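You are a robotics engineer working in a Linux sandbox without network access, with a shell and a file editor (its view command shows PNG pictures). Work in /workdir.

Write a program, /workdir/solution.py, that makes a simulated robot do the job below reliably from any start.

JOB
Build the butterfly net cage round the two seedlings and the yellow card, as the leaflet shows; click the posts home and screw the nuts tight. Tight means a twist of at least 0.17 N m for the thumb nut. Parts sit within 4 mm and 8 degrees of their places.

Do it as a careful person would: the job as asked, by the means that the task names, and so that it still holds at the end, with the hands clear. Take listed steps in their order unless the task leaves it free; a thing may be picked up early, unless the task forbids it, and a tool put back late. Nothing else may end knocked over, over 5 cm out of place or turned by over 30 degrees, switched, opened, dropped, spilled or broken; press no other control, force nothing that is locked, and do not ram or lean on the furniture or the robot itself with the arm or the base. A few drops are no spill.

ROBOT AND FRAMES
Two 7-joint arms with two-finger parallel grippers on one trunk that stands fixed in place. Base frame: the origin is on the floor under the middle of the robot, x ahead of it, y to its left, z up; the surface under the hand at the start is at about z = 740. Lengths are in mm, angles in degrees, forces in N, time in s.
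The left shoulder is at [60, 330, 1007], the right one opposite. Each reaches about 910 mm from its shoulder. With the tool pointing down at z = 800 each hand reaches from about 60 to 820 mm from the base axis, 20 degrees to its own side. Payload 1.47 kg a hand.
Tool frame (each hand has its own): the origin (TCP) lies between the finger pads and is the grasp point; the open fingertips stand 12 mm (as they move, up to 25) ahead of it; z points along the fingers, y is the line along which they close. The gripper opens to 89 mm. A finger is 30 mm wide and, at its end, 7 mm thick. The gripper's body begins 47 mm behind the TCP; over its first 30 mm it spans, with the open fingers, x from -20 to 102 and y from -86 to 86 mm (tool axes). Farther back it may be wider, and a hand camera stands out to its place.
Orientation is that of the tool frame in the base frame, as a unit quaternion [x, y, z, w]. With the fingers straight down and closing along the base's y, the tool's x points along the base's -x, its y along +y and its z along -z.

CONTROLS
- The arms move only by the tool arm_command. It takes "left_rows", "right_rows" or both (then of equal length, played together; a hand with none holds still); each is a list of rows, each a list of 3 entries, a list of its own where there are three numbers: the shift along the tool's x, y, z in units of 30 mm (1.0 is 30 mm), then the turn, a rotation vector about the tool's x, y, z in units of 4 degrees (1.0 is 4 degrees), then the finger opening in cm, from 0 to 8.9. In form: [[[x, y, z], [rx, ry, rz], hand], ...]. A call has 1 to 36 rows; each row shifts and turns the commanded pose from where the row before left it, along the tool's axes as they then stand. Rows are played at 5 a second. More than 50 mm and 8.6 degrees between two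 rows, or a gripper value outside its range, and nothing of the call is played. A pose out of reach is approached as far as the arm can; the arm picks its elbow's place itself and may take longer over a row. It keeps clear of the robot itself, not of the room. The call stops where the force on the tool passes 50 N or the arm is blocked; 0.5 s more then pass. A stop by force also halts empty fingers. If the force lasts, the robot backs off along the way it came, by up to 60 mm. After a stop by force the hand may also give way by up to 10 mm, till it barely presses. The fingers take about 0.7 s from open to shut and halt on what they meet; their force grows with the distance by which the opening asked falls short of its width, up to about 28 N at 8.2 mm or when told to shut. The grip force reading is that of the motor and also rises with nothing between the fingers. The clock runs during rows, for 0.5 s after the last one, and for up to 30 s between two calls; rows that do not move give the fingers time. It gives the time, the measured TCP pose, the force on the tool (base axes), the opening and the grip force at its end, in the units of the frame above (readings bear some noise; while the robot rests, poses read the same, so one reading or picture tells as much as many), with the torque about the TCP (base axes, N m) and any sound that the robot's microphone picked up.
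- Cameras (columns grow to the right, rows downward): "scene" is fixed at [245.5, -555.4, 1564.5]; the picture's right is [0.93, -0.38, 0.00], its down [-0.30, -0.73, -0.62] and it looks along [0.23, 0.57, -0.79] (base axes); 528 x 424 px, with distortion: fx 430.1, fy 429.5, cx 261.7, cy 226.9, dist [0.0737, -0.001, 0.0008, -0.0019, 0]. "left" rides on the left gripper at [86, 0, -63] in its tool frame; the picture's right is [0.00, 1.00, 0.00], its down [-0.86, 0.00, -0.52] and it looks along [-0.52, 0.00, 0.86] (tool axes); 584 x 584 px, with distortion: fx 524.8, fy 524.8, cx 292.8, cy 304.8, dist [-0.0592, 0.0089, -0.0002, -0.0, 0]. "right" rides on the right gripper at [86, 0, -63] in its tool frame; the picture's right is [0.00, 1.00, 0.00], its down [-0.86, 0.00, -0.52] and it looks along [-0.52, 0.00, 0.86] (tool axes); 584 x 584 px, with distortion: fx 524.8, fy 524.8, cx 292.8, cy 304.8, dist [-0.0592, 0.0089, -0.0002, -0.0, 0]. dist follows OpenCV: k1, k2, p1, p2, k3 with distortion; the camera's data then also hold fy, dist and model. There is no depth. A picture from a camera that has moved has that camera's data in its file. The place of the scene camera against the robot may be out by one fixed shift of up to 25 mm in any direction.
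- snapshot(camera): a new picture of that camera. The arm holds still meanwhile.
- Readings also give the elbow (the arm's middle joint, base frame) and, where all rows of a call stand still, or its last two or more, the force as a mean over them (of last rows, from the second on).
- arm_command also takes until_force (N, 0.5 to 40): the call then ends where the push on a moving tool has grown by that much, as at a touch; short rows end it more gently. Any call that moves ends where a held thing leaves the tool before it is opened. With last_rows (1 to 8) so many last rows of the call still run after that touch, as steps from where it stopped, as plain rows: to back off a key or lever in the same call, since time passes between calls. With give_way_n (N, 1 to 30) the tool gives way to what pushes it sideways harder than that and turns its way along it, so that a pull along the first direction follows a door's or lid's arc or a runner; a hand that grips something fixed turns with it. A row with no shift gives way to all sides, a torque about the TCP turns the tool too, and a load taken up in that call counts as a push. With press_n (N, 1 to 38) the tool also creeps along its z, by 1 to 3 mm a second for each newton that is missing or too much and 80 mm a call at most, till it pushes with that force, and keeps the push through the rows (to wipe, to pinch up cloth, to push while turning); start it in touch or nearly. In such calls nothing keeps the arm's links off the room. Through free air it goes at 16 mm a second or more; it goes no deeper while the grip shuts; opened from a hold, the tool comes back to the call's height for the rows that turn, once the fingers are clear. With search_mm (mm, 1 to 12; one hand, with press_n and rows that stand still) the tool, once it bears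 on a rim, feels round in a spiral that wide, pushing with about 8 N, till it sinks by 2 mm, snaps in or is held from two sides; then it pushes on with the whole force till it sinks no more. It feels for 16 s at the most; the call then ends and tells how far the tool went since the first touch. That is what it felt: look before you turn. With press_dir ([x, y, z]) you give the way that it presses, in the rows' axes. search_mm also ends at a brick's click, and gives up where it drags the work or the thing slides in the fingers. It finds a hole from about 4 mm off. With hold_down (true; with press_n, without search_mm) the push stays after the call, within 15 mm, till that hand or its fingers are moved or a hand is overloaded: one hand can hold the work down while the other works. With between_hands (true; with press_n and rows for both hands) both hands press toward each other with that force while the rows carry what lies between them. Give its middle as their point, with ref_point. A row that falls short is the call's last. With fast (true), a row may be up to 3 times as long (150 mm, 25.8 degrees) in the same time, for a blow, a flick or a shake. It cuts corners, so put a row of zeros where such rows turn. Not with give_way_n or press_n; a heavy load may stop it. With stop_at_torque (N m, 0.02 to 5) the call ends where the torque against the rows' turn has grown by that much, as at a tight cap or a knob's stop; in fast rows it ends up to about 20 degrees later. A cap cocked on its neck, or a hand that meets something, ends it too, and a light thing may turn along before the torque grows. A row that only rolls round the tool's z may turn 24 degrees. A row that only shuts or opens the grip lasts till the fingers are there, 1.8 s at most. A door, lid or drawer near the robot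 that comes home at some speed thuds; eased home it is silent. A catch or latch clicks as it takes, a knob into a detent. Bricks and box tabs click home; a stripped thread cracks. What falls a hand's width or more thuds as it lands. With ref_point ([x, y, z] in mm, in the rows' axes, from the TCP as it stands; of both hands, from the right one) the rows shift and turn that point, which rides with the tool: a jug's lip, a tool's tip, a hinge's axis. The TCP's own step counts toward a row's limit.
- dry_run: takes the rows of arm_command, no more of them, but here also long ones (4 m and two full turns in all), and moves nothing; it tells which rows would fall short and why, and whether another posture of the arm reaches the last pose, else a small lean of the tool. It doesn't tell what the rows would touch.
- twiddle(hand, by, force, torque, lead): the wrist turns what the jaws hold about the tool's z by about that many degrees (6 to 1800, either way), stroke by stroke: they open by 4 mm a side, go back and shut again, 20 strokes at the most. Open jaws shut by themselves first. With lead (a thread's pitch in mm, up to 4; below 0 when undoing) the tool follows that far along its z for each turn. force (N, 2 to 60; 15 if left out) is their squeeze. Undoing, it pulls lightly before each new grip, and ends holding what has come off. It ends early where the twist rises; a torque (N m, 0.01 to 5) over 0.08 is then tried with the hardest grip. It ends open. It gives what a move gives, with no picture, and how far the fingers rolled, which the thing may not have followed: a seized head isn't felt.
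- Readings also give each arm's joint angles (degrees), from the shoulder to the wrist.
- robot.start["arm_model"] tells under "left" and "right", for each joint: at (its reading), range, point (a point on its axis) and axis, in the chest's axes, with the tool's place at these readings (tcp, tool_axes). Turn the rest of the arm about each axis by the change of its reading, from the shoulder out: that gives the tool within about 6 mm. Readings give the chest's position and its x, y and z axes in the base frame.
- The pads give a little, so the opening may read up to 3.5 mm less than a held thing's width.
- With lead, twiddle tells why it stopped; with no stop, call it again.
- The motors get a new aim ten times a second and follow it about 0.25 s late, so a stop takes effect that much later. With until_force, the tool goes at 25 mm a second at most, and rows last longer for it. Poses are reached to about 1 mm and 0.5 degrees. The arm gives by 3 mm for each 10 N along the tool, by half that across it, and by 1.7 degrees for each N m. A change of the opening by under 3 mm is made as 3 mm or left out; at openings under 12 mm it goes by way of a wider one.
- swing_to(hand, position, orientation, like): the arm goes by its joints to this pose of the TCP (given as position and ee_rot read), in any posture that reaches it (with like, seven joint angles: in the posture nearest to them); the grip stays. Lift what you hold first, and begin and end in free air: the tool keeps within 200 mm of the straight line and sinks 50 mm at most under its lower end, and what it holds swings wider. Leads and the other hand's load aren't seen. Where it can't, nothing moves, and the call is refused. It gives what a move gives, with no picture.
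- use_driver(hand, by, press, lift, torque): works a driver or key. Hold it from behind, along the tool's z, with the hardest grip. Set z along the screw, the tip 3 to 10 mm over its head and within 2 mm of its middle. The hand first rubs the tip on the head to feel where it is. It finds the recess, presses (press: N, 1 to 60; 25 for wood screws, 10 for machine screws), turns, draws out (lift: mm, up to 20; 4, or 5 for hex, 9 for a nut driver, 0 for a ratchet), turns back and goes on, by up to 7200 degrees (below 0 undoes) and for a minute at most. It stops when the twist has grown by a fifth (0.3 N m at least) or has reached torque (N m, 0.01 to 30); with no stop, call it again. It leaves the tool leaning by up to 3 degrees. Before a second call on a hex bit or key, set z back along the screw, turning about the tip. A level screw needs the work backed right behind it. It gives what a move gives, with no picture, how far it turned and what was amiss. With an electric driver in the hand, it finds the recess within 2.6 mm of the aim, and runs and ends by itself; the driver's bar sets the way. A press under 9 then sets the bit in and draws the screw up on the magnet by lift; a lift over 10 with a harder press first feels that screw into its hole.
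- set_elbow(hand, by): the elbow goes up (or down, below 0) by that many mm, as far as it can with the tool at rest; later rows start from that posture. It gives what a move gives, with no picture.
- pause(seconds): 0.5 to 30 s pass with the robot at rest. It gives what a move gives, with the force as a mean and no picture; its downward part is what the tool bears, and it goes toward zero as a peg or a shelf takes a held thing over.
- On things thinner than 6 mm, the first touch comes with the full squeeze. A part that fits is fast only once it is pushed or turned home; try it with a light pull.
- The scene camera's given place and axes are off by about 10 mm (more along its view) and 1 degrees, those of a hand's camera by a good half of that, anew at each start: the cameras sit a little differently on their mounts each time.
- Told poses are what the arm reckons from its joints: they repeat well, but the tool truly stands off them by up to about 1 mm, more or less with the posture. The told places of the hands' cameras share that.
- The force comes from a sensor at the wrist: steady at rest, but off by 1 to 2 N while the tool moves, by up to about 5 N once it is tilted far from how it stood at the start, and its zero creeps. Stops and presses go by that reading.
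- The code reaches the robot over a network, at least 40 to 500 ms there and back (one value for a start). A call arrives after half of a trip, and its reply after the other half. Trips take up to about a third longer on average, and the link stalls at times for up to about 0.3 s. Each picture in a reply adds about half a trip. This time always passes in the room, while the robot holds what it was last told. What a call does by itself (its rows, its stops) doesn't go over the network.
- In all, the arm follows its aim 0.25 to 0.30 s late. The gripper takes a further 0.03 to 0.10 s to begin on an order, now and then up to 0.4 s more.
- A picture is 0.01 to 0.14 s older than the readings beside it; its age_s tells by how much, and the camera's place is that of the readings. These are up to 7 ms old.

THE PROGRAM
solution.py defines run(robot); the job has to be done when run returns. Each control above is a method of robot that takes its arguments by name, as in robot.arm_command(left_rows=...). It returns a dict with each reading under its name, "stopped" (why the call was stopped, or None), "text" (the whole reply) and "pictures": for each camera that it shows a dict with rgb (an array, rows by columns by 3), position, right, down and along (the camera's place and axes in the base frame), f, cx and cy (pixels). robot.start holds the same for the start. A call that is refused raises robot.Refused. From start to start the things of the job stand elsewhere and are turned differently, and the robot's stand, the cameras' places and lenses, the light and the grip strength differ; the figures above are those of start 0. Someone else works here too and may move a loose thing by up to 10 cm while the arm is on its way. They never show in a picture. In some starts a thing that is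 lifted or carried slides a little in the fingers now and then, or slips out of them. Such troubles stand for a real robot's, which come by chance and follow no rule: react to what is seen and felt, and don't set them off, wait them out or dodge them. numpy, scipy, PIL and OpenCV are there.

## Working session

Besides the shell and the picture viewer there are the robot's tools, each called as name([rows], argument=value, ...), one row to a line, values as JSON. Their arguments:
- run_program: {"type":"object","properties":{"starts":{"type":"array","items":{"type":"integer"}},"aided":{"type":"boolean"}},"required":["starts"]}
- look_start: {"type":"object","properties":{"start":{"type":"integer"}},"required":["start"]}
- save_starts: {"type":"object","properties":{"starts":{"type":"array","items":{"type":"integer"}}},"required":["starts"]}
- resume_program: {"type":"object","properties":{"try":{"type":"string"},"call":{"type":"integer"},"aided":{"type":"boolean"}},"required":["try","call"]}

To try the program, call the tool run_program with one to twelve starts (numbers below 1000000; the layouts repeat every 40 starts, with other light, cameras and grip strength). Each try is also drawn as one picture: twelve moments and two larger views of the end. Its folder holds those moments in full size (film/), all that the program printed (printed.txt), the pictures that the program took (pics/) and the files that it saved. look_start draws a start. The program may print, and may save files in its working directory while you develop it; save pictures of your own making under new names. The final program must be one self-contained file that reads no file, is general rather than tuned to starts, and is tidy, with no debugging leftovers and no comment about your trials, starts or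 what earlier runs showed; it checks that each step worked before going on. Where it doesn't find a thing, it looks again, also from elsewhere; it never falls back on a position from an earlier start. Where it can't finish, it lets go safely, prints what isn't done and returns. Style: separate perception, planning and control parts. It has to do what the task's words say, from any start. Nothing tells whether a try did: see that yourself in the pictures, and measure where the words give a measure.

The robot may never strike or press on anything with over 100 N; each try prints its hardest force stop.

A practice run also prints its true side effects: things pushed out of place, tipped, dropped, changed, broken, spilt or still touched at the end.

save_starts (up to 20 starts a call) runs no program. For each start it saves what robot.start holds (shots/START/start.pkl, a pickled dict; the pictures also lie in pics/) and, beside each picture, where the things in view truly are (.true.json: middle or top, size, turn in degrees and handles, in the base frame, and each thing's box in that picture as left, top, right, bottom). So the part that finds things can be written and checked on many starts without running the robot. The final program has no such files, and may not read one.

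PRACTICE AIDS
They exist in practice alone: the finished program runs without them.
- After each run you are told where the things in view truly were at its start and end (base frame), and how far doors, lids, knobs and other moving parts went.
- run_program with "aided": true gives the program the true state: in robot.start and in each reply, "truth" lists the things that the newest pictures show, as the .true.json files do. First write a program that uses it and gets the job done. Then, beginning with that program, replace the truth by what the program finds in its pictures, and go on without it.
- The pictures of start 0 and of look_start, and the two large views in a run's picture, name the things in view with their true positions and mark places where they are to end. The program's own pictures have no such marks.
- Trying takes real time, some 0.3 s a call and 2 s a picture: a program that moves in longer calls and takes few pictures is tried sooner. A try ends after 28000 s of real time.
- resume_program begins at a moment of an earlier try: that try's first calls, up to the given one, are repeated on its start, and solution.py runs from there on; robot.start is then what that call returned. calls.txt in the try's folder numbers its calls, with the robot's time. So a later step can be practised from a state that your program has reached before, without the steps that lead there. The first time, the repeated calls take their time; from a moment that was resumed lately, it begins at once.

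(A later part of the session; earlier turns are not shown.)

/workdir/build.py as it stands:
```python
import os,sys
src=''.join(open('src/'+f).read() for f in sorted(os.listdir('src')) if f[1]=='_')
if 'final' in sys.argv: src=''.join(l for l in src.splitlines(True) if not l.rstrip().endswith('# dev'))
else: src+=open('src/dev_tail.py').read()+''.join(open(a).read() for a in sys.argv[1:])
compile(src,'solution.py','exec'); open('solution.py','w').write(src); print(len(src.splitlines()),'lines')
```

View /workdir/runs/061_start321/film.png

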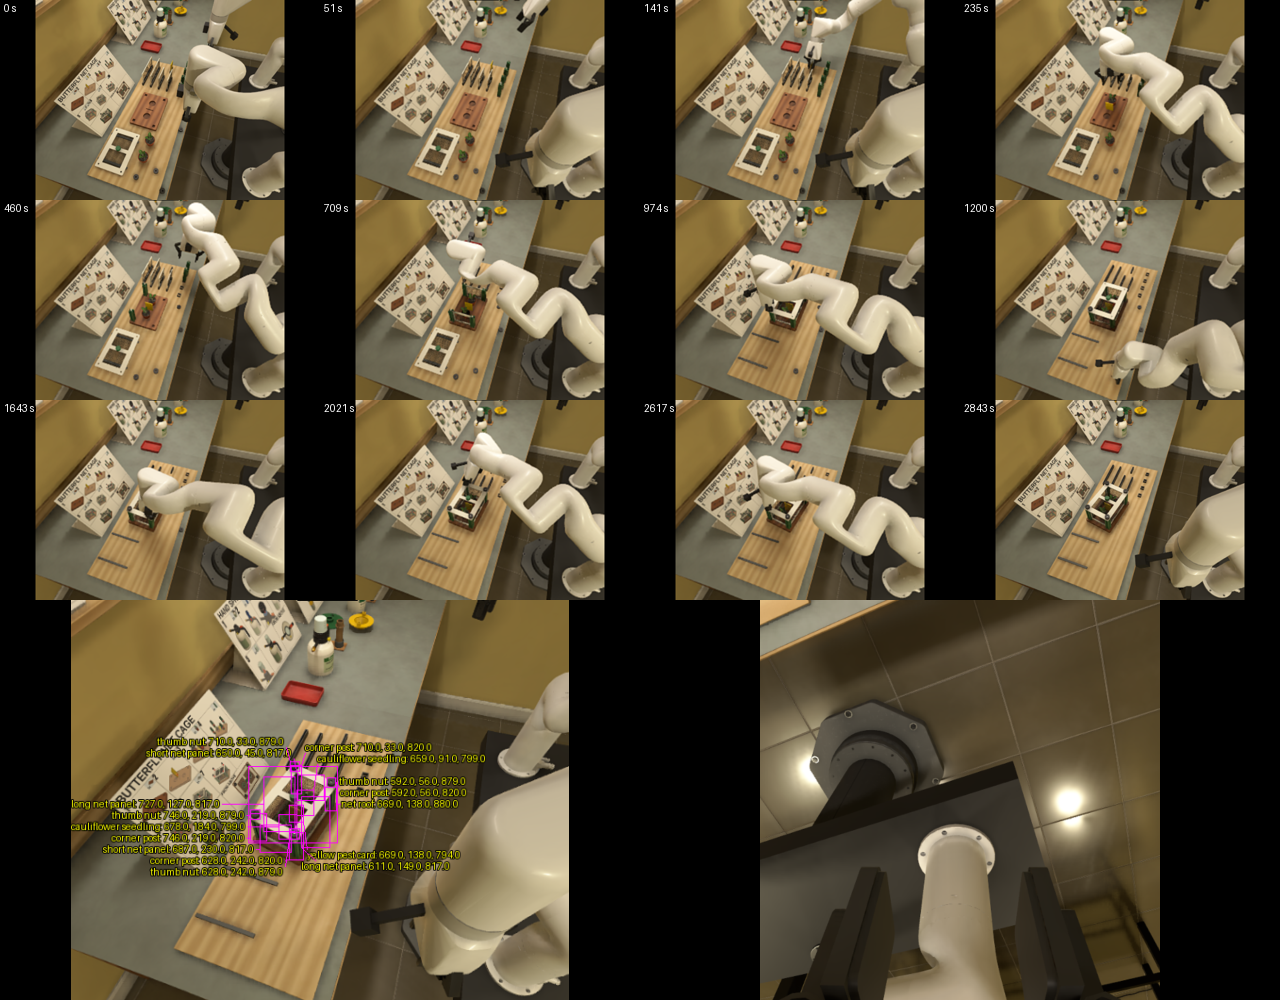

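```bash
cd /workdir; python3 build.py final; awk 'length>120' solution.py | wc -l; grep -n "# dev\|note(\|truth\|open(\|pickle\|DEBUG" solution.py; python3 -m pyflakes solution.py 2>&1 | head; diff sol_056.py solution.py
```

```text
2507 lines
0
python3.13: No module named pyflakes
1786,1787c1786,1788
<     PITCH, STEP = 1.0, 6.0
<     BEARING, TIGHT, LEAST = 0.06, 0.23, 0.195   # twists in N m: the nut bears; the aim; the least that will do
---
>     PITCH, STEP = 1.0, 4.0
>     BEARING, LEAST = 0.06, 0.195            # twists in N m: the nut bears; the least that will do
>     SNUG, TIGHT = 0.23, 0.28                # the aims of the first tightening and of later ones
1789c1790
<     def __init__(self, arm, axis, start, angle):
---
>     def __init__(self, arm, axis, start, angle, again):
1791c1792
<         self.bears, self.twists = False, []
---
>         self.aim, self.bears, self.twists = self.TIGHT if again else self.SNUG, again, []
1818a1820,1822
>     def turned_under_load(self):
>         return self.STEP * sum(twist > 2 * self.BEARING for twist in self.twists)
> 
1821c1825
<         return self.twist() >= self.TIGHT or sum(twist > 2 * self.BEARING for twist in self.twists) > 11
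---
>         return self.twist() >= self.aim or self.turned_under_load() > 66
1828c1832
<             if len(self.twists) > 2 and np.mean(self.twists[-5:]) < self.BEARING / 2:
---
>             if len(self.twists) > 4 and np.mean(self.twists[-7:]) < self.BEARING / 2:
1842c1846
<         for _ in range(40):
---
>         for _ in range(50):
1871a1876
> FAR_TO_GO = 40          # a turn of a tight nut that may leave its neighbours too slack
2361c2366
<         """Try a step until it is done; it returns False when it only came nearer to that."""
---
>         """Try a step until it is done and give its outcome, which is False when it only came nearer to that."""
2365,2366c2370,2372
<                 if step(*arguments):
<                     return
---
>                 outcome = step(*arguments)
>                 if outcome is not False:
>                     return outcome
2428,2429c2434,2435
<     def tighten(self, seat):
<         """Screw a nut down until it is tight."""
---
>     def tighten(self, seat, again=False):
>         """Screw a nut down until it is tight; returns how far it was turned under load."""
2442c2448
<         screwing = Screwing(arm, axis, start, angle)
---
>         screwing = Screwing(arm, axis, start, angle, again)
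2445a2452,2459
>         return screwing.turned_under_load()
> 
>     def retighten(self):
>         """Go round the nuts again, as each slackens its neighbours; and once more if one had far to go."""
>         seats = sorted(dict(LEAFLET)[NUT], key=lambda seat: np.arctan2(seat[1, 3], seat[0, 3]))
>         for _ in range(2):
>             if max(self.attempt(self.tighten, seat, True) for seat in seats) <= FAR_TO_GO:
>                 return
2476c2490
<     bench, left_to_do = Bench(robot), dict(NEEDED)
---
>     bench, left_to_do, tight = Bench(robot), dict(NEEDED), False
2479c2493,2494
<         for kind in Builder(bench).build():
---
>         builder = Builder(bench)
>         for kind in builder.build():
2480a2496,2497
>         builder.retighten()
>         tight = True
2488a2506
>     undone += ["the last tightening of the nuts"] * (not tight)
```

```bash
cd /workdir; cp solution.py sol_062.py; ls runs | grep -E "start(365|372|374|375|377|369|349|351|355|357|363|370)$"
```

```text
(no output)
```

run_program(starts=[365,372,374,375,377,369,349,351,355,357,363,370])

```text
start 365: the program ran to its end; ended at 2213 s after 1510 calls; force stops 0; side effects: none; picture: runs/062_start365/film.png
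truly, at the start (base frame, mm): cauliflower seedling middle [542.0, 240.0, 794.0], turned -177.0 degrees; cauliflower seedling middle [472.0, 225.0, 794.0], turned -175.0 degrees; long net panel middle [779.0, -140.0, 799.0], turned -90.0 degrees; long net panel middle [724.0, -140.0, 799.0], turned -90.0 degrees; short net panel middle [669.0, -105.0, 799.0], turned -90.0 degrees; short net panel middle [614.0, -105.0, 799.0], turned -90.0 degrees; net roof middle [729.0, 405.0, 771.0], turned -90.0 degrees; corner post middle [529.0, -40.0, 814.0], turned -90.0 degrees; corner post middle [529.0, -105.0, 814.0], turned -90.0 degrees; corner post middle [529.0, -170.0, 814.0], turned -90.0 degrees; corner post middle [529.0, -235.0, 814.0], turned -90.0 degrees; thumb nut middle [522.0, 2.0, 757.0], turned 40.0 degrees; thumb nut middle [473.0, 131.0, 757.0], turned 29.0 degrees; thumb nut middle [629.0, 331.0, 757.0], turned -3.0 degrees; thumb nut middle [549.0, 552.0, 757.0], turned 33.0 degrees; cage base middle [664.0, 130.0, 759.0], turned -90.0 degrees
truly, at the end (base frame, mm): cauliflower seedling middle [656.0, 86.0, 799.0], turned 135.0 degrees; long net panel middle [602.0, 138.0, 817.0], turned -97.0 degrees; long net panel middle [721.0, 125.0, 818.0], turned -97.0 degrees; short net panel middle [651.0, 38.0, 818.0], turned 173.0 degrees; net roof middle [662.0, 132.0, 880.0], turned -97.0 degrees; corner post middle [592.0, 44.0, 820.0], turned 174.0 degrees; corner post middle [711.0, 30.0, 820.0], turned -7.0 degrees; thumb nut middle [592.0, 44.0, 879.0], turned -61.0 degrees; thumb nut middle [711.0, 30.0, 880.0], turned -91.0 degrees
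The cage is built.

start 372: the program ran to its end; ended at 2486 s after 1651 calls; force stops 1, the hardest at 50 N; side effects: none; picture: runs/062_start372/film.png
truly, at the start (base frame, mm): yellow pest card middle [589.0, -285.0, 789.0], turned -90.0 degrees; cauliflower seedling middle [539.0, 270.0, 794.0], turned -90.0 degrees; cauliflower seedling middle [441.0, 81.0, 794.0], turned -98.0 degrees; long net panel middle [729.0, -190.0, 799.0], turned -90.0 degrees; long net panel middle [674.0, -190.0, 799.0], turned -90.0 degrees; short net panel middle [619.0, -155.0, 799.0], turned -90.0 degrees; short net panel middle [564.0, -155.0, 799.0], turned -90.0 degrees; net roof middle [679.0, 355.0, 771.0], turned -90.0 degrees; corner post middle [479.0, -90.0, 814.0], turned -90.0 degrees; corner post middle [479.0, -155.0, 814.0], turned -90.0 degrees; corner post middle [479.0, -220.0, 814.0], turned -90.0 degrees; corner post middle [479.0, -285.0, 814.0], turned -90.0 degrees; thumb nut middle [404.0, 209.0, 752.0], turned -94.0 degrees; thumb nut middle [402.0, 395.0, 752.0], turned -90.0 degrees; thumb nut middle [503.0, 348.0, 757.0], turned -114.0 degrees; cage base middle [614.0, 80.0, 759.0], turned -90.0 degrees
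truly, at the end (base frame, mm): yellow pest card middle [615.0, 88.0, 794.0], turned 180.0 degrees; cauliflower seedling middle [616.0, 37.0, 799.0], turned -152.0 degrees; cauliflower seedling middle [616.0, 132.0, 799.0], turned -9.0 degrees; long net panel middle [556.0, 85.0, 817.0], turned -90.0 degrees; long net panel middle [675.0, 85.0, 818.0], turned -90.0 degrees; short net panel middle [616.0, 181.0, 817.0], turned 0.0 degrees; short net panel middle [614.0, -9.0, 818.0], turned 180.0 degrees; net roof middle [616.0, 86.0, 880.0], turned -90.0 degrees; corner post middle [555.0, -10.0, 820.0], turned 180.0 degrees; corner post middle [556.0, 180.0, 819.0], turned 0.0 degrees; corner post middle [675.0, -10.0, 820.0], turned 0.0 degrees; corner post middle [676.0, 180.0, 820.0], turned -90.0 degrees; thumb nut middle [556.0, 180.0, 879.0], turned -76.0 degrees; thumb nut middle [555.0, -10.0, 879.0], turned 127.0 degrees; thumb nut middle [675.0, -10.0, 880.0], turned 165.0 degrees; thumb nut middle [676.0, 180.0, 879.0], turned 173.0 degrees
The cage is built.

start 374: the program ran to its end; ended at 2590 s after 1522 calls; force stops 0; side effects: none; picture: runs/062_start374/film.png
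truly, at the start (base frame, mm): yellow pest card middle [489.0, -285.0, 789.0], turned -90.0 degrees; cauliflower seedling middle [452.0, 250.0, 794.0], turned -135.0 degrees; cauliflower seedling middle [337.0, 96.0, 794.0], turned -131.0 degrees; long net panel middle [629.0, -190.0, 799.0], turned -90.0 degrees; long net panel middle [574.0, -190.0, 799.0], turned -90.0 degrees; short net panel middle [519.0, -155.0, 799.0], turned -90.0 degrees; short net panel middle [464.0, -155.0, 799.0], turned -90.0 degrees; net roof middle [579.0, 355.0, 771.0], turned -90.0 degrees; corner post middle [379.0, -90.0, 814.0], turned -90.0 degrees; corner post middle [379.0, -155.0, 814.0], turned -90.0 degrees; corner post middle [379.0, -220.0, 814.0], turned -90.0 degrees; corner post middle [379.0, -285.0, 814.0], turned -90.0 degrees; thumb nut middle [342.0, 508.0, 757.0], turned 32.0 degrees; thumb nut middle [465.0, 368.0, 757.0], turned 75.0 degrees; thumb nut middle [338.0, 251.0, 757.0], turned 26.0 degrees; thumb nut middle [454.0, 444.0, 757.0], turned -45.0 degrees
truly, at the end (base frame, mm): yellow pest card middle [519.0, 83.0, 794.0], turned 178.0 degrees; cauliflower seedling middle [517.0, 36.0, 799.0], turned 178.0 degrees; cauliflower seedling middle [520.0, 130.0, 799.0], turned -133.0 degrees; long net panel middle [458.0, 85.0, 817.0], turned -92.0 degrees; long net panel middle [578.0, 82.0, 817.0], turned -92.0 degrees; short net panel middle [514.0, -12.0, 817.0], turned -2.0 degrees; short net panel middle [522.0, 179.0, 817.0], turned -2.0 degrees; net roof middle [519.0, 83.0, 880.0], turned -92.0 degrees; corner post middle [455.0, -9.0, 820.0], turned -92.0 degrees; corner post middle [582.0, 176.0, 819.0], turned -2.0 degrees; corner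 post middle [574.0, -14.0, 820.0], turned -2.0 degrees; corner post middle [462.0, 180.0, 819.0], turned -2.0 degrees; thumb nut middle [462.0, 180.0, 879.0], turned -31.0 degrees; thumb nut middle [455.0, -9.0, 879.0], turned -61.0 degrees; thumb nut middle [582.0, 176.0, 879.0], turned -22.0 degrees; thumb nut middle [574.0, -14.0, 879.0], turned 179.0 degrees
The cage is built.

start 375: the program ran to its end; ended at 2466 s after 1517 calls; force stops 1, the hardest at 50 N; side effects: none; picture: runs/062_start375/film.png
truly, at the start (base frame, mm): yellow pest card middle [439.0, -285.0, 789.0], turned -90.0 degrees; cauliflower seedling middle [389.0, 270.0, 794.0], turned -90.0 degrees; cauliflower seedling middle [332.0, 107.0, 794.0], turned -141.0 degrees; long net panel middle [579.0, -190.0, 799.0], turned -90.0 degrees; long net panel middle [524.0, -190.0, 799.0], turned -90.0 degrees; short net panel middle [469.0, -155.0, 799.0], turned -90.0 degrees; short net panel middle [414.0, -155.0, 799.0], turned -90.0 degrees; net roof middle [529.0, 355.0, 771.0], turned -90.0 degrees; corner post middle [329.0, -90.0, 814.0], turned -90.0 degrees; corner post middle [329.0, -155.0, 814.0], turned -90.0 degrees; corner post middle [329.0, -220.0, 814.0], turned -90.0 degrees; corner post middle [329.0, -285.0, 814.0], turned -90.0 degrees; thumb nut middle [293.0, -4.0, 757.0], turned 145.0 degrees; thumb nut middle [258.0, 216.0, 750.0], turned 106.0 degrees; thumb nut middle [283.0, 390.0, 757.0], turned -14.0 degrees; thumb nut middle [316.0, 476.0, 757.0], turned 40.0 degrees
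truly, at the end (base frame, mm): yellow pest card middle [466.0, 75.0, 794.0], turned 180.0 degrees; cauliflower seedling middle [466.0, 28.0, 799.0], turned -135.0 degrees; cauliflower seedling middle [466.0, 121.0, 799.0], turned -126.0 degrees; long net panel middle [406.0, 75.0, 817.0], turned -90.0 degrees; long net panel middle [526.0, 75.0, 817.0], turned -90.0 degrees; short net panel middle [465.0, -20.0, 817.0], turned 0.0 degrees; short net panel middle [467.0, 170.0, 817.0], turned -1.0 degrees; net roof middle [467.0, 74.0, 880.0], turned -90.0 degrees; corner post middle [407.0, 170.0, 820.0], turned 0.0 degrees; corner post middle [527.0, 169.0, 820.0], turned 0.0 degrees; corner post middle [526.0, -21.0, 820.0], turned -91.0 degrees; corner post middle [406.0, -20.0, 820.0], turned -90.0 degrees; thumb nut middle [526.0, -21.0, 880.0], turned 102.0 degrees; thumb nut middle [406.0, -20.0, 879.0], turned -141.0 degrees; thumb nut middle [407.0, 170.0, 879.0], turned -87.0 degrees; thumb nut middle [527.0, 169.0, 879.0], turned -32.0 degrees
Planning again: a seedling is not where it was.
Planning again: a seedling is not where it was.
Planning again: a seedling is not where it was.
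Planning again: a seedling is not where it was.
Trying again: the thumb nut is not in the fingers.
Planning again: a thumb nut is not where it was.
The cage is built.

start 377: the program ran to its end; ended at 2734 s after 1561 calls; force stops 0; side effects: none; picture: runs/062_start377/film.png
truly, at the start (base frame, mm): yellow pest card middle [539.0, -385.0, 789.0], turned -90.0 degrees; cauliflower seedling middle [489.0, 170.0, 794.0], turned -90.0 degrees; cauliflower seedling middle [405.0, 409.0, 794.0], turned -138.0 degrees; long net panel middle [679.0, -290.0, 799.0], turned -90.0 degrees; long net panel middle [624.0, -290.0, 799.0], turned -90.0 degrees; short net panel middle [569.0, -255.0, 799.0], turned -90.0 degrees; short net panel middle [514.0, -255.0, 799.0], turned -90.0 degrees; net roof middle [629.0, 255.0, 771.0], turned -90.0 degrees; corner post middle [429.0, -190.0, 814.0], turned -90.0 degrees; corner post middle [429.0, -255.0, 814.0], turned -90.0 degrees; corner post middle [429.0, -320.0, 814.0], turned -90.0 degrees; corner post middle [429.0, -385.0, 814.0], turned -90.0 degrees; thumb nut middle [486.0, 418.0, 752.0], turned -154.0 degrees; thumb nut middle [478.0, 259.0, 757.0], turned -146.0 degrees; thumb nut middle [421.0, 104.0, 757.0], turned 12.0 degrees; thumb nut middle [383.0, 171.0, 757.0], turned 158.0 degrees
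truly, at the end (base frame, mm): yellow pest card middle [569.0, -21.0, 794.0], turned -4.0 degrees; cauliflower seedling middle [571.0, 26.0, 799.0], turned -79.0 degrees; cauliflower seedling middle [566.0, -67.0, 799.0], turned 143.0 degrees; long net panel middle [508.0, -17.0, 817.0], turned -93.0 degrees; long net panel middle [628.0, -24.0, 817.0], turned -94.0 degrees; short net panel middle [562.0, -115.0, 817.0], turned 177.0 degrees; short net panel middle [575.0, 74.0, 817.0], turned 177.0 degrees; net roof middle [569.0, -21.0, 880.0], turned -94.0 degrees; corner post middle [634.0, 70.0, 819.0], turned -4.0 degrees; corner post middle [622.0, -119.0, 820.0], turned 176.0 degrees; corner post middle [502.0, -112.0, 820.0], turned -94.0 degrees; thumb nut middle [634.0, 70.0, 879.0], turned 178.0 degrees; thumb nut middle [502.0, -112.0, 879.0], turned 85.0 degrees; thumb nut middle [622.0, -119.0, 879.0], turned 22.0 degrees
Trying again: the thumb nut is not in the fingers.
Planning again: a thumb nut is not where it was.
The cage is built.

start 369: the program ran to its end; ended at 3109 s after 1566 calls; force stops 1, the hardest at 50 N; side effects: none; picture: runs/062_start369/film.png
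truly, at the start (base frame, mm): yellow pest card middle [539.0, -335.0, 789.0], turned -90.0 degrees; cauliflower seedling middle [445.0, 63.0, 794.0], turned 90.0 degrees; cauliflower seedling middle [459.0, 263.0, 794.0], turned 46.0 degrees; long net panel middle [679.0, -240.0, 799.0], turned -90.0 degrees; long net panel middle [624.0, -240.0, 799.0], turned -90.0 degrees; short net panel middle [569.0, -205.0, 799.0], turned -90.0 degrees; short net panel middle [514.0, -205.0, 799.0], turned -90.0 degrees; net roof middle [629.0, 305.0, 771.0], turned -90.0 degrees; corner post middle [429.0, -140.0, 814.0], turned -90.0 degrees; corner post middle [429.0, -205.0, 814.0], turned -90.0 degrees; corner post middle [429.0, -270.0, 814.0], turned -90.0 degrees; corner post middle [429.0, -335.0, 814.0], turned -90.0 degrees; thumb nut middle [688.0, 89.0, 757.0], turned -135.0 degrees; thumb nut middle [412.0, 331.0, 757.0], turned 28.0 degrees; thumb nut middle [345.0, 57.0, 752.0], turned -95.0 degrees; thumb nut middle [436.0, 446.0, 757.0], turned -23.0 degrees
truly, at the end (base frame, mm): yellow pest card middle [564.0, 41.0, 794.0], turned -1.0 degrees; cauliflower seedling middle [563.0, -8.0, 799.0], turned 57.0 degrees; cauliflower seedling middle [565.0, 85.0, 799.0], turned 60.0 degrees; long net panel middle [503.0, 40.0, 817.0], turned -91.0 degrees; long net panel middle [623.0, 37.0, 817.0], turned -91.0 degrees; short net panel middle [561.0, -56.0, 817.0], turned 179.0 degrees; short net panel middle [566.0, 134.0, 817.0], turned -1.0 degrees; net roof middle [564.0, 38.0, 880.0], turned -92.0 degrees; corner post middle [622.0, -59.0, 820.0], turned 179.0 degrees; corner post middle [626.0, 131.0, 819.0], turned -1.0 degrees; corner post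 middle [502.0, -56.0, 820.0], turned -91.0 degrees; corner post middle [506.0, 134.0, 819.0], turned -1.0 degrees; thumb nut middle [506.0, 134.0, 879.0], turned 127.0 degrees; thumb nut middle [626.0, 131.0, 879.0], turned -29.0 degrees; thumb nut middle [622.0, -59.0, 879.0], turned 153.0 degrees; thumb nut middle [502.0, -56.0, 879.0], turned -180.0 degrees
The cage is built.

start 349: the program ran to its end; ended at 2736 s after 1349 calls; force stops 1, the hardest at 50 N; side effects: none; picture: runs/062_start349/film.png
truly, at the start (base frame, mm): yellow pest card middle [489.0, -385.0, 789.0], turned -90.0 degrees; cauliflower seedling middle [439.0, 170.0, 794.0], turned -90.0 degrees; cauliflower seedling middle [335.0, 465.0, 764.0], turned -3.0 degrees; long net panel middle [629.0, -290.0, 799.0], turned -90.0 degrees; long net panel middle [574.0, -290.0, 799.0], turned -90.0 degrees; short net panel middle [519.0, -255.0, 799.0], turned -90.0 degrees; short net panel middle [464.0, -255.0, 799.0], turned -90.0 degrees; net roof middle [579.0, 255.0, 771.0], turned -90.0 degrees; corner post middle [379.0, -190.0, 814.0], turned -90.0 degrees; corner post middle [379.0, -255.0, 814.0], turned -90.0 degrees; corner post middle [379.0, -320.0, 814.0], turned -90.0 degrees; corner post middle [379.0, -385.0, 814.0], turned -90.0 degrees; thumb nut middle [322.0, 171.0, 757.0], turned -80.0 degrees; thumb nut middle [333.0, 49.0, 757.0], turned 94.0 degrees; thumb nut middle [461.0, 382.0, 757.0], turned 55.0 degrees; thumb nut middle [332.0, 296.0, 757.0], turned -107.0 degrees
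truly, at the end (base frame, mm): yellow pest card middle [513.0, -7.0, 794.0], turned 0.0 degrees; cauliflower seedling middle [513.0, 41.0, 799.0], turned -90.0 degrees; cauliflower seedling middle [513.0, -55.0, 799.0], turned 122.0 degrees; long net panel middle [453.0, -6.0, 817.0], turned -90.0 degrees; long net panel middle [572.0, -6.0, 817.0], turned -90.0 degrees; short net panel middle [513.0, 89.0, 817.0], turned 180.0 degrees; short net panel middle [513.0, -101.0, 817.0], turned -180.0 degrees; net roof middle [514.0, -7.0, 880.0], turned -90.0 degrees; corner post middle [572.0, -102.0, 820.0], turned -90.0 degrees; corner post middle [573.0, 88.0, 820.0], turned 0.0 degrees; corner post middle [452.0, -102.0, 820.0], turned -90.0 degrees; corner post middle [453.0, 88.0, 819.0], turned 90.0 degrees; thumb nut middle [573.0, 88.0, 879.0], turned -141.0 degrees; thumb nut middle [572.0, -102.0, 880.0], turned -18.0 degrees; thumb nut middle [452.0, -102.0, 879.0], turned -92.0 degrees; thumb nut middle [453.0, 88.0, 879.0], turned -167.0 degrees
The cage is built.

start 351: the program ran to its end; ended at 2798 s after 1471 calls; force stops 1, the hardest at 52 N; side effects: none; picture: runs/062_start351/film.png
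truly, at the start (base frame, mm): yellow pest card middle [639.0, -335.0, 789.0], turned -90.0 degrees; cauliflower seedling middle [608.0, 217.0, 794.0], turned -26.0 degrees; cauliflower seedling middle [519.0, 360.0, 794.0], turned 176.0 degrees; long net panel middle [779.0, -240.0, 799.0], turned -90.0 degrees; long net panel middle [724.0, -240.0, 799.0], turned -90.0 degrees; short net panel middle [669.0, -205.0, 799.0], turned -90.0 degrees; short net panel middle [614.0, -205.0, 799.0], turned -90.0 degrees; net roof middle [729.0, 305.0, 771.0], turned -90.0 degrees; corner post middle [529.0, -140.0, 814.0], turned -90.0 degrees; corner post middle [529.0, -205.0, 814.0], turned -90.0 degrees; corner post middle [529.0, -270.0, 814.0], turned -90.0 degrees; corner post middle [529.0, -335.0, 814.0], turned -90.0 degrees; thumb nut middle [519.0, 98.0, 757.0], turned -4.0 degrees; thumb nut middle [577.0, 419.0, 757.0], turned 80.0 degrees; thumb nut middle [473.0, 224.0, 757.0], turned 102.0 degrees; thumb nut middle [532.0, 468.0, 752.0], turned 12.0 degrees
truly, at the end (base frame, mm): yellow pest card middle [671.0, 30.0, 794.0], turned -6.0 degrees; cauliflower seedling middle [666.0, -13.0, 799.0], turned -92.0 degrees; cauliflower seedling middle [675.0, 79.0, 799.0], turned -133.0 degrees; long net panel middle [612.0, 39.0, 817.0], turned -96.0 degrees; long net panel middle [731.0, 28.0, 817.0], turned -96.0 degrees; short net panel middle [661.0, -61.0, 817.0], turned 174.0 degrees; short net panel middle [682.0, 128.0, 817.0], turned -6.0 degrees; net roof middle [671.0, 32.0, 880.0], turned -96.0 degrees; corner post middle [741.0, 121.0, 820.0], turned -6.0 degrees; corner post middle [602.0, -55.0, 820.0], turned 174.0 degrees; corner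 post middle [621.0, 134.0, 820.0], turned -5.0 degrees; thumb nut middle [621.0, 134.0, 879.0], turned 36.0 degrees; thumb nut middle [741.0, 121.0, 879.0], turned 76.0 degrees
Planning again: a seedling is not where it was.
The cage is built.

start 355: the program ran to its end; ended at 2796 s after 1491 calls; force stops 1, the hardest at 50 N; side effects: none; picture: runs/062_start355/film.png
truly, at the start (base frame, mm): yellow pest card middle [489.0, -435.0, 789.0], turned -90.0 degrees; cauliflower seedling middle [439.0, 120.0, 794.0], turned -90.0 degrees; cauliflower seedling middle [354.0, 150.0, 794.0], turned -100.0 degrees; long net panel middle [629.0, -340.0, 799.0], turned -90.0 degrees; long net panel middle [574.0, -340.0, 799.0], turned -90.0 degrees; short net panel middle [519.0, -305.0, 799.0], turned -90.0 degrees; short net panel middle [464.0, -305.0, 799.0], turned -90.0 degrees; net roof middle [579.0, 205.0, 771.0], turned -90.0 degrees; corner post middle [379.0, -240.0, 814.0], turned -90.0 degrees; corner post middle [379.0, -305.0, 814.0], turned -90.0 degrees; corner post middle [379.0, -370.0, 814.0], turned -90.0 degrees; corner post middle [379.0, -435.0, 814.0], turned -90.0 degrees; thumb nut middle [325.0, 59.0, 757.0], turned -12.0 degrees; thumb nut middle [468.0, 327.0, 757.0], turned -98.0 degrees; thumb nut middle [352.0, 297.0, 757.0], turned -141.0 degrees; thumb nut middle [366.0, 374.0, 747.0], turned 81.0 degrees
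truly, at the end (base frame, mm): yellow pest card middle [508.0, -65.0, 794.0], turned -2.0 degrees; cauliflower seedling middle [506.0, -116.0, 799.0], turned -122.0 degrees; cauliflower seedling middle [509.0, -21.0, 799.0], turned -101.0 degrees; long net panel middle [448.0, -66.0, 817.0], turned 88.0 degrees; long net panel middle [567.0, -69.0, 817.0], turned 88.0 degrees; short net panel middle [504.0, -162.0, 817.0], turned 178.0 degrees; short net panel middle [511.0, 27.0, 817.0], turned 178.0 degrees; net roof middle [507.0, -68.0, 880.0], turned -92.0 degrees; corner post middle [570.0, 25.0, 820.0], turned -2.0 degrees; corner post middle [445.0, -161.0, 820.0], turned -92.0 degrees; corner post middle [450.0, 29.0, 820.0], turned -1.0 degrees; corner post middle [565.0, -165.0, 820.0], turned -2.0 degrees; thumb nut middle [570.0, 25.0, 879.0], turned -78.0 degrees; thumb nut middle [450.0, 29.0, 879.0], turned -146.0 degrees; thumb nut middle [565.0, -165.0, 879.0], turned 56.0 degrees; thumb nut middle [445.0, -161.0, 879.0], turned -175.0 degrees
The cage is built.

start 357: the program ran to its end; ended at 1311 s after 705 calls; force stops 0; side effects: none; picture: runs/062_start357/film.png
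truly, at the start (base frame, mm): yellow pest card middle [589.0, -435.0, 789.0], turned -90.0 degrees; cauliflower seedling middle [552.0, 95.0, 794.0], turned 18.0 degrees; cauliflower seedling middle [420.0, 154.0, 794.0], turned 66.0 degrees; long net panel middle [729.0, -340.0, 799.0], turned -90.0 degrees; long net panel middle [674.0, -340.0, 799.0], turned -90.0 degrees; short net panel middle [619.0, -305.0, 799.0], turned -90.0 degrees; short net panel middle [564.0, -305.0, 799.0], turned -90.0 degrees; net roof middle [679.0, 205.0, 771.0], turned -90.0 degrees; corner post middle [479.0, -240.0, 814.0], turned -90.0 degrees; corner post middle [479.0, -305.0, 814.0], turned -90.0 degrees; corner post middle [479.0, -370.0, 814.0], turned -90.0 degrees; corner post middle [479.0, -435.0, 814.0], turned -90.0 degrees; thumb nut middle [408.0, 39.0, 750.0], turned 29.0 degrees; thumb nut middle [449.0, 333.0, 757.0], turned -79.0 degrees; thumb nut middle [457.0, 49.0, 757.0], turned 20.0 degrees; thumb nut middle [409.0, 257.0, 750.0], turned -89.0 degrees
truly, at the end (base frame, mm): yellow pest card middle [615.0, -69.0, 794.0], turned 0.0 degrees; cauliflower seedling middle [552.0, 95.0, 794.0], turned 18.0 degrees; cauliflower seedling middle [420.0, 154.0, 794.0], turned 66.0 degrees; long net panel middle [729.0, -340.0, 799.0], turned -90.0 degrees; long net panel middle [674.0, -340.0, 799.0], turned -90.0 degrees; short net panel middle [619.0, -305.0, 799.0], turned -90.0 degrees; short net panel middle [564.0, -305.0, 799.0], turned -90.0 degrees; net roof middle [679.0, 205.0, 771.0], turned -90.0 degrees; corner post middle [479.0, -240.0, 814.0], turned -90.0 degrees; corner post middle [479.0, -305.0, 814.0], turned -90.0 degrees; corner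 post middle [479.0, -370.0, 814.0], turned -90.0 degrees; corner post middle [479.0, -435.0, 814.0], turned -90.0 degrees; thumb nut middle [408.0, 39.0, 750.0], turned 29.0 degrees; thumb nut middle [449.0, 333.0, 757.0], turned -79.0 degrees; thumb nut middle [457.0, 49.0, 757.0], turned 20.0 degrees; thumb nut middle [409.0, 257.0, 750.0], turned -89.0 degrees
Planning again: a seedling is not where it was.
Planning again: a seedling is not where it was.
Planning again: a seedling is not where it was.
Planning again: a seedling is not where it was.
Planning again: a seedling is not where it was.
Planning again: a seedling is not where it was.
Planning again: a seedling is not where it was.
Planning again: a seedling is not where it was.
Planning again: a seedling is not where it was.
Planning again: a seedling is not where it was.
Planning again: a seedling is not where it was.
Planning again: a seedling is not where it was.
Planning again: a seedling is not where it was.
Planning again: a seedling is not where it was.
Planning again: a seedling is not where it was.
Giving up: a step does not succeed.
Not done: 2 x seedling, 4 x corner post, 2 x short panel, 2 x long panel, 1 x roof, 4 x thumb nut, the last tightening of the nuts.

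start 363: the program ran to its end; ended at 2481 s after 1397 calls; force stops 1, the hardest at 50 N; side effects: none; picture: runs/062_start363/film.png
truly, at the start (base frame, mm): yellow pest card middle [639.0, -235.0, 789.0], turned -90.0 degrees; cauliflower seedling middle [611.0, 297.0, 794.0], turned 77.0 degrees; cauliflower seedling middle [522.0, 246.0, 794.0], turned -76.0 degrees; long net panel middle [779.0, -140.0, 799.0], turned -90.0 degrees; long net panel middle [724.0, -140.0, 799.0], turned -90.0 degrees; short net panel middle [669.0, -105.0, 799.0], turned -90.0 degrees; short net panel middle [614.0, -105.0, 799.0], turned -90.0 degrees; net roof middle [729.0, 405.0, 771.0], turned -90.0 degrees; corner post middle [529.0, -40.0, 814.0], turned -90.0 degrees; corner post middle [529.0, -105.0, 814.0], turned -90.0 degrees; corner post middle [529.0, -170.0, 814.0], turned -90.0 degrees; corner post middle [529.0, -235.0, 814.0], turned -90.0 degrees; thumb nut middle [554.0, 529.0, 757.0], turned 68.0 degrees; thumb nut middle [470.0, 347.0, 757.0], turned 178.0 degrees; thumb nut middle [454.0, 228.0, 747.0], turned -9.0 degrees; thumb nut middle [570.0, 409.0, 757.0], turned 39.0 degrees
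truly, at the end (base frame, mm): yellow pest card middle [665.0, 135.0, 794.0], turned 176.0 degrees; cauliflower seedling middle [662.0, 88.0, 799.0], turned 12.0 degrees; cauliflower seedling middle [668.0, 182.0, 799.0], turned -6.0 degrees; long net panel middle [603.0, 139.0, 817.0], turned -94.0 degrees; long net panel middle [723.0, 132.0, 817.0], turned -94.0 degrees; short net panel middle [671.0, 229.0, 817.0], turned -4.0 degrees; short net panel middle [657.0, 41.0, 817.0], turned -4.0 degrees; net roof middle [664.0, 136.0, 880.0], turned -94.0 degrees; corner post middle [718.0, 36.0, 820.0], turned -94.0 degrees; corner post middle [730.0, 226.0, 820.0], turned -4.0 degrees; corner post middle [610.0, 234.0, 820.0], turned -4.0 degrees; corner post middle [598.0, 44.0, 820.0], turned -94.0 degrees; thumb nut middle [718.0, 36.0, 879.0], turned -48.0 degrees; thumb nut middle [730.0, 226.0, 880.0], turned 145.0 degrees; thumb nut middle [598.0, 44.0, 879.0], turned -150.0 degrees; thumb nut middle [610.0, 234.0, 879.0], turned 11.0 degrees
The cage is built.

start 370: the program ran to its end; ended at 2272 s after 1433 calls; force stops 1, the hardest at 50 N; side effects: none; picture: runs/062_start370/film.png
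truly, at the start (base frame, mm): yellow pest card middle [639.0, -335.0, 789.0], turned -90.0 degrees; cauliflower seedling middle [596.0, 201.0, 794.0], turned 76.0 degrees; cauliflower seedling middle [596.0, 504.0, 764.0], turned -41.0 degrees; long net panel middle [779.0, -240.0, 799.0], turned -90.0 degrees; long net panel middle [724.0, -240.0, 799.0], turned -90.0 degrees; short net panel middle [669.0, -205.0, 799.0], turned -90.0 degrees; short net panel middle [614.0, -205.0, 799.0], turned -90.0 degrees; net roof middle [729.0, 305.0, 771.0], turned -90.0 degrees; corner post middle [529.0, -140.0, 814.0], turned -90.0 degrees; corner post middle [529.0, -205.0, 814.0], turned -90.0 degrees; corner post middle [529.0, -270.0, 814.0], turned -90.0 degrees; corner post middle [529.0, -335.0, 814.0], turned -90.0 degrees; thumb nut middle [529.0, 312.0, 757.0], turned 118.0 degrees; thumb nut middle [776.0, 165.0, 757.0], turned -21.0 degrees; thumb nut middle [603.0, 355.0, 757.0], turned -174.0 degrees; thumb nut middle [471.0, 65.0, 757.0], turned 34.0 degrees
truly, at the end (base frame, mm): yellow pest card middle [666.0, 36.0, 794.0], turned -6.0 degrees; cauliflower seedling middle [661.0, -14.0, 799.0], turned 10.0 degrees; cauliflower seedling middle [670.0, 79.0, 799.0], turned -127.0 degrees; long net panel middle [606.0, 38.0, 817.0], turned -96.0 degrees; long net panel middle [725.0, 27.0, 818.0], turned -96.0 degrees; short net panel middle [655.0, -61.0, 818.0], turned 174.0 degrees; short net panel middle [675.0, 128.0, 817.0], turned -6.0 degrees; net roof middle [664.0, 32.0, 880.0], turned -96.0 degrees; corner post middle [716.0, -68.0, 820.0], turned 174.0 degrees; corner post middle [734.0, 121.0, 820.0], turned -6.0 degrees; corner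 post middle [596.0, -56.0, 820.0], turned 174.0 degrees; corner post middle [615.0, 133.0, 819.0], turned -5.0 degrees; thumb nut middle [734.0, 121.0, 879.0], turned 78.0 degrees; thumb nut middle [596.0, -56.0, 879.0], turned -112.0 degrees; thumb nut middle [615.0, 133.0, 879.0], turned 166.0 degrees; thumb nut middle [716.0, -68.0, 880.0], turned -50.0 degrees
The cage is built.
```

```bash
cd /workdir; sed -n 142,213p src/g_job.py; sed -n 306,343p src/g_job.py; ls runs/062_start357/pics/*.png | xargs -n1 basename | sort -n | tr '\n' ' '
```

```text
    def missing(self, kind):
        return (NEEDED[kind] - sum(part.kind is kind for part in self.scene.loose)
                - sum(entry[0] is kind for entry in self.scene.built))

    def add_parts(self, views):
        for kind in FINDING_ORDER:
            for part in find_parts(kind, views, self.scene, self.missing(kind)) if self.missing(kind) else []:
                self.add_part(part)

    def add_part(self, part):
        note("found", part.kind.name, part.middle, round(tilt_of(part.pose)))  # dev
        holder = part.kind.holder
        self.scene.loose.append(part)
        if holder and sum(shape is holder for shape, _ in self.scene.holders) < NEEDED[part.kind]:
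            self.scene.holders.append((holder, part.pose))

    def search(self, kind, near, count=None, within=1000):
        """Look for missing parts on and round the board, beginning near a point; returns those found."""
        count, board, found, looked_at = count or self.missing(kind), self.scene.board, [], []
        low, high = board.min(0), board.max(0)
        targets = [np.array([x, y, low[2]]) for x in (low[0] + 20, high[0] - 90)
                   for y in np.linspace(low[1] - 40, high[1] + 40, 6)]
        targets.sort(key=lambda target: np.linalg.norm(target - near))
        for target in [np.array([*near[:2], self.scene.ground(near)])] + targets:
            if (len(found) < count and np.linalg.norm((target - near)[:2]) < within
                    and all(np.linalg.norm(target - other) > 100 for other in looked_at)):
                looked_at.append(target)
                found += self.look_round(kind, target, count - len(found))
        return found

    def look_round(self, kind, place, count):
        """Look at a place from several sides, and add the parts of a kind that show there."""
        target, arm = np.array([*place[:2], self.scene.ground(place) + 20]), self.nearest_arms(place)[0]
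        yaw = easy_yaw(arm.side, target)
        views = [self.look_at(arm, target, 400, attitude(yaw + by, lean)) for by, lean in ALL_ROUND]
        views = [view for view in views if view]
        for view in views: keep(view, "round", self.scene, kind, shift(*target), None)  # dev
        fallen = kind.whole_shape and len(views) > 1 and find_fallen(kind, views, self.scene, target)
        note("looked round", target, len(views), LAST.pop("fallen", None))  # dev
        parts = [fallen] if fallen else find_parts(kind, views, self.scene, count, True)
        for part in parts:
            self.add_part(part)
        return parts

    def examine(self, part, arm, like):
        """Look at a part from close by and correct its pose."""
        away = 260 if part.kind in (*PANELS, ROOF) or not is_upright(part) and part.kind is POST else 180
        top = apply(part.pose, [0, 0, HANDLING[part.kind].height])
        if tilt_of(part.pose) < 1:
            view = self.any_look_at(top, away, arm, like)
            pose, fit = best_pose(part, [view], self.scene, [part.pose], 4)
            note("examined", part.kind.name, fit, place_of(pose) - place_of(part.pose), turn_of(pose @ inverse(part.pose)))  # dev
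            if fit.share > 0.7:
                part.pose = pose
                return
        views = [self.any_look_at(part.middle, away + 30, arm, attitude(easy_yaw(arm.side, top) + by, -5))
                 for by in (-55, 55)]
        if part.kind.whole_shape and tilt_of(part.pose) >= 1:
            pose, fit = fit_fallen(part.kind, views, self.scene, part.pose, part)
        else:
            spot = shift(*part.middle[:2], self.scene.ground(part.middle)) @ turn(z=heading(part.pose[:3, 0]))
            others = [spot @ turn(z=by) @ pose for look in part.kind.looks for pose in look.poses
                      for by in (range(-12, 13, 3) if look.period else [0])]
            pose, fit = best_pose(part, views, self.scene, [part.pose, *others])
        note("examined twice", part.kind.name, fit, place_of(pose) - place_of(part.pose), tilt_of(pose))  # dev
        if fit.share < 0.6:
            self.scene.loose.remove(part)
            self.search(part.kind, part.middle)
            raise Moved(f"a {part.kind.name} is not where it was")
        part.pose = pose

            raise Mishap("the hand met something on its way to a part")

    def confirm(self, move):
        """Look at a move's part from close by; returns the move as it is then to be made."""
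        part, before = move.part, move.part.pose
        note("take", part.kind.name, move.side, round(move.cost, 1), place_of(move.pick), yaw_and_swing(move.pick), *([] if is_upright(part) else [(move.how.height, move.how.depth, move.how.scoop, move.how.width, tilt_of(move.target))]))  # dev
        self.bench.examine(part, self.bench.arms[move.side], move.pick)
        if angle_between(before[:3, 2], part.pose[:3, 2]) < 12:
            hows = [how for how in handlings(part) if (how.seats, how.across) == (move.how.seats, move.how.across)]
            found = moves(self.scene, part, move.target, max(move.how.drop, move.drop + 1), hows)
            move = self.choose([other for other in found if other.side == move.side and other.cost < move.cost + 1.5])
            if move:
                return move
        raise Moved(f"a {part.kind.name} has to be taken in another way")

    def take(self, move):
        self.move = move = self.confirm(move)
        arm, part, how = self.arm, move.part, move.how
        arm.set_fingers(move.opening)
        self.reach_down(arm, move.pick, how.depth + 25)
        arm.settle(move.pick, 0.6)
        arm.set_fingers(how.squeeze)
        note("gripped", arm.opening, arm.reading("force"), place_of(arm.pose) - place_of(move.pick), arm.reading("joint angles").round())  # dev
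        if how.scoop:
            self.lift_sheet()
        self.check_hold()
        self.hold(inverse(move.grasp))
        self.pushed = False
        self.scene.loose.remove(part)

    def lift_sheet(self):
        """Raise a scooped sheet by its edge, so that it swings into line with the fingers."""
        arm, skin = self.arm, self.move.part.kind.shape.skin
        lowest = apply(arm.pose @ inverse(self.move.grasp), skin)[:, 2].min()
        rise = apply(self.move.part.pose, skin)[:, 2].min() - lowest + 5
        arm.play(arm.steps_to(line(arm.pose, shift(z=rise) @ arm.pose, 5.0)), rest=2)
        note("scooped", rise, arm.opening)  # dev

000_left.png 000_right.png 000_scene.png 009_right.png 015_right.png 022_right.png 029_right.png 036_right.png 042_right.png 048_right.png 055_left.png 061_left.png 068_left.png 075_left.png 083_left.png 089_left.png 095_left.png 100_left.png 109_right.png 123_right.png 141_right.png 148_right.png 154_right.png 160_right.png 167_left.png 172_left.png 178_left.png 183_left.png 195_right.png 201_right.png 206_right.png 213_left.png 218_left.png 224_left.png 229_left.png 237_right.png 242_right.png 248_right.png 254_left.png 260_left.png 265_left.png 270_left.png 279_right.png 284_right.png 290_right.png 297_left.png 303_left.png 308_left.png 313_left.png 321_right.png 326_right.png 331_right.png 338_left.png 343_left.png 348_left.png 353_left.png 361_right.png 366_right.png 371_right.png 378_left.png 383_left.png 388_left.png 393_left.png 405_right.png 410_right.png 416_right.png 422_left.png 427_left.png 433_left.png 438_left.png 445_right.png 451_right.png 456_right.png 462_left.png 467_left.png 473_left.png 478_left.png 485_right.png 490_right.png 496_right.png 503_left.png 508_left.png 513_left.png 518_left.png 526_right.png 531_right.png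 536_right.png 542_left.png 548_left.png 553_left.png 558_left.png 565_right.png 570_right.png 576_right.png 582_left.png 587_left.png 592_left.png 597_left.png 608_right.png 613_right.png 618_right.png 624_left.png 629_left.png 635_left.png 640_left.png 648_right.png 653_right.png 658_right.png 665_left.png 670_left.png 675_left.png 680_left.png 688_right.png 693_right.png 698_right.png 706_left.png 711_left.png 716_left.png 721_left.png 728_right.png 733_right.png 739_right.png 745_left.png 750_left.png 755_left.png 760_left.png 
```

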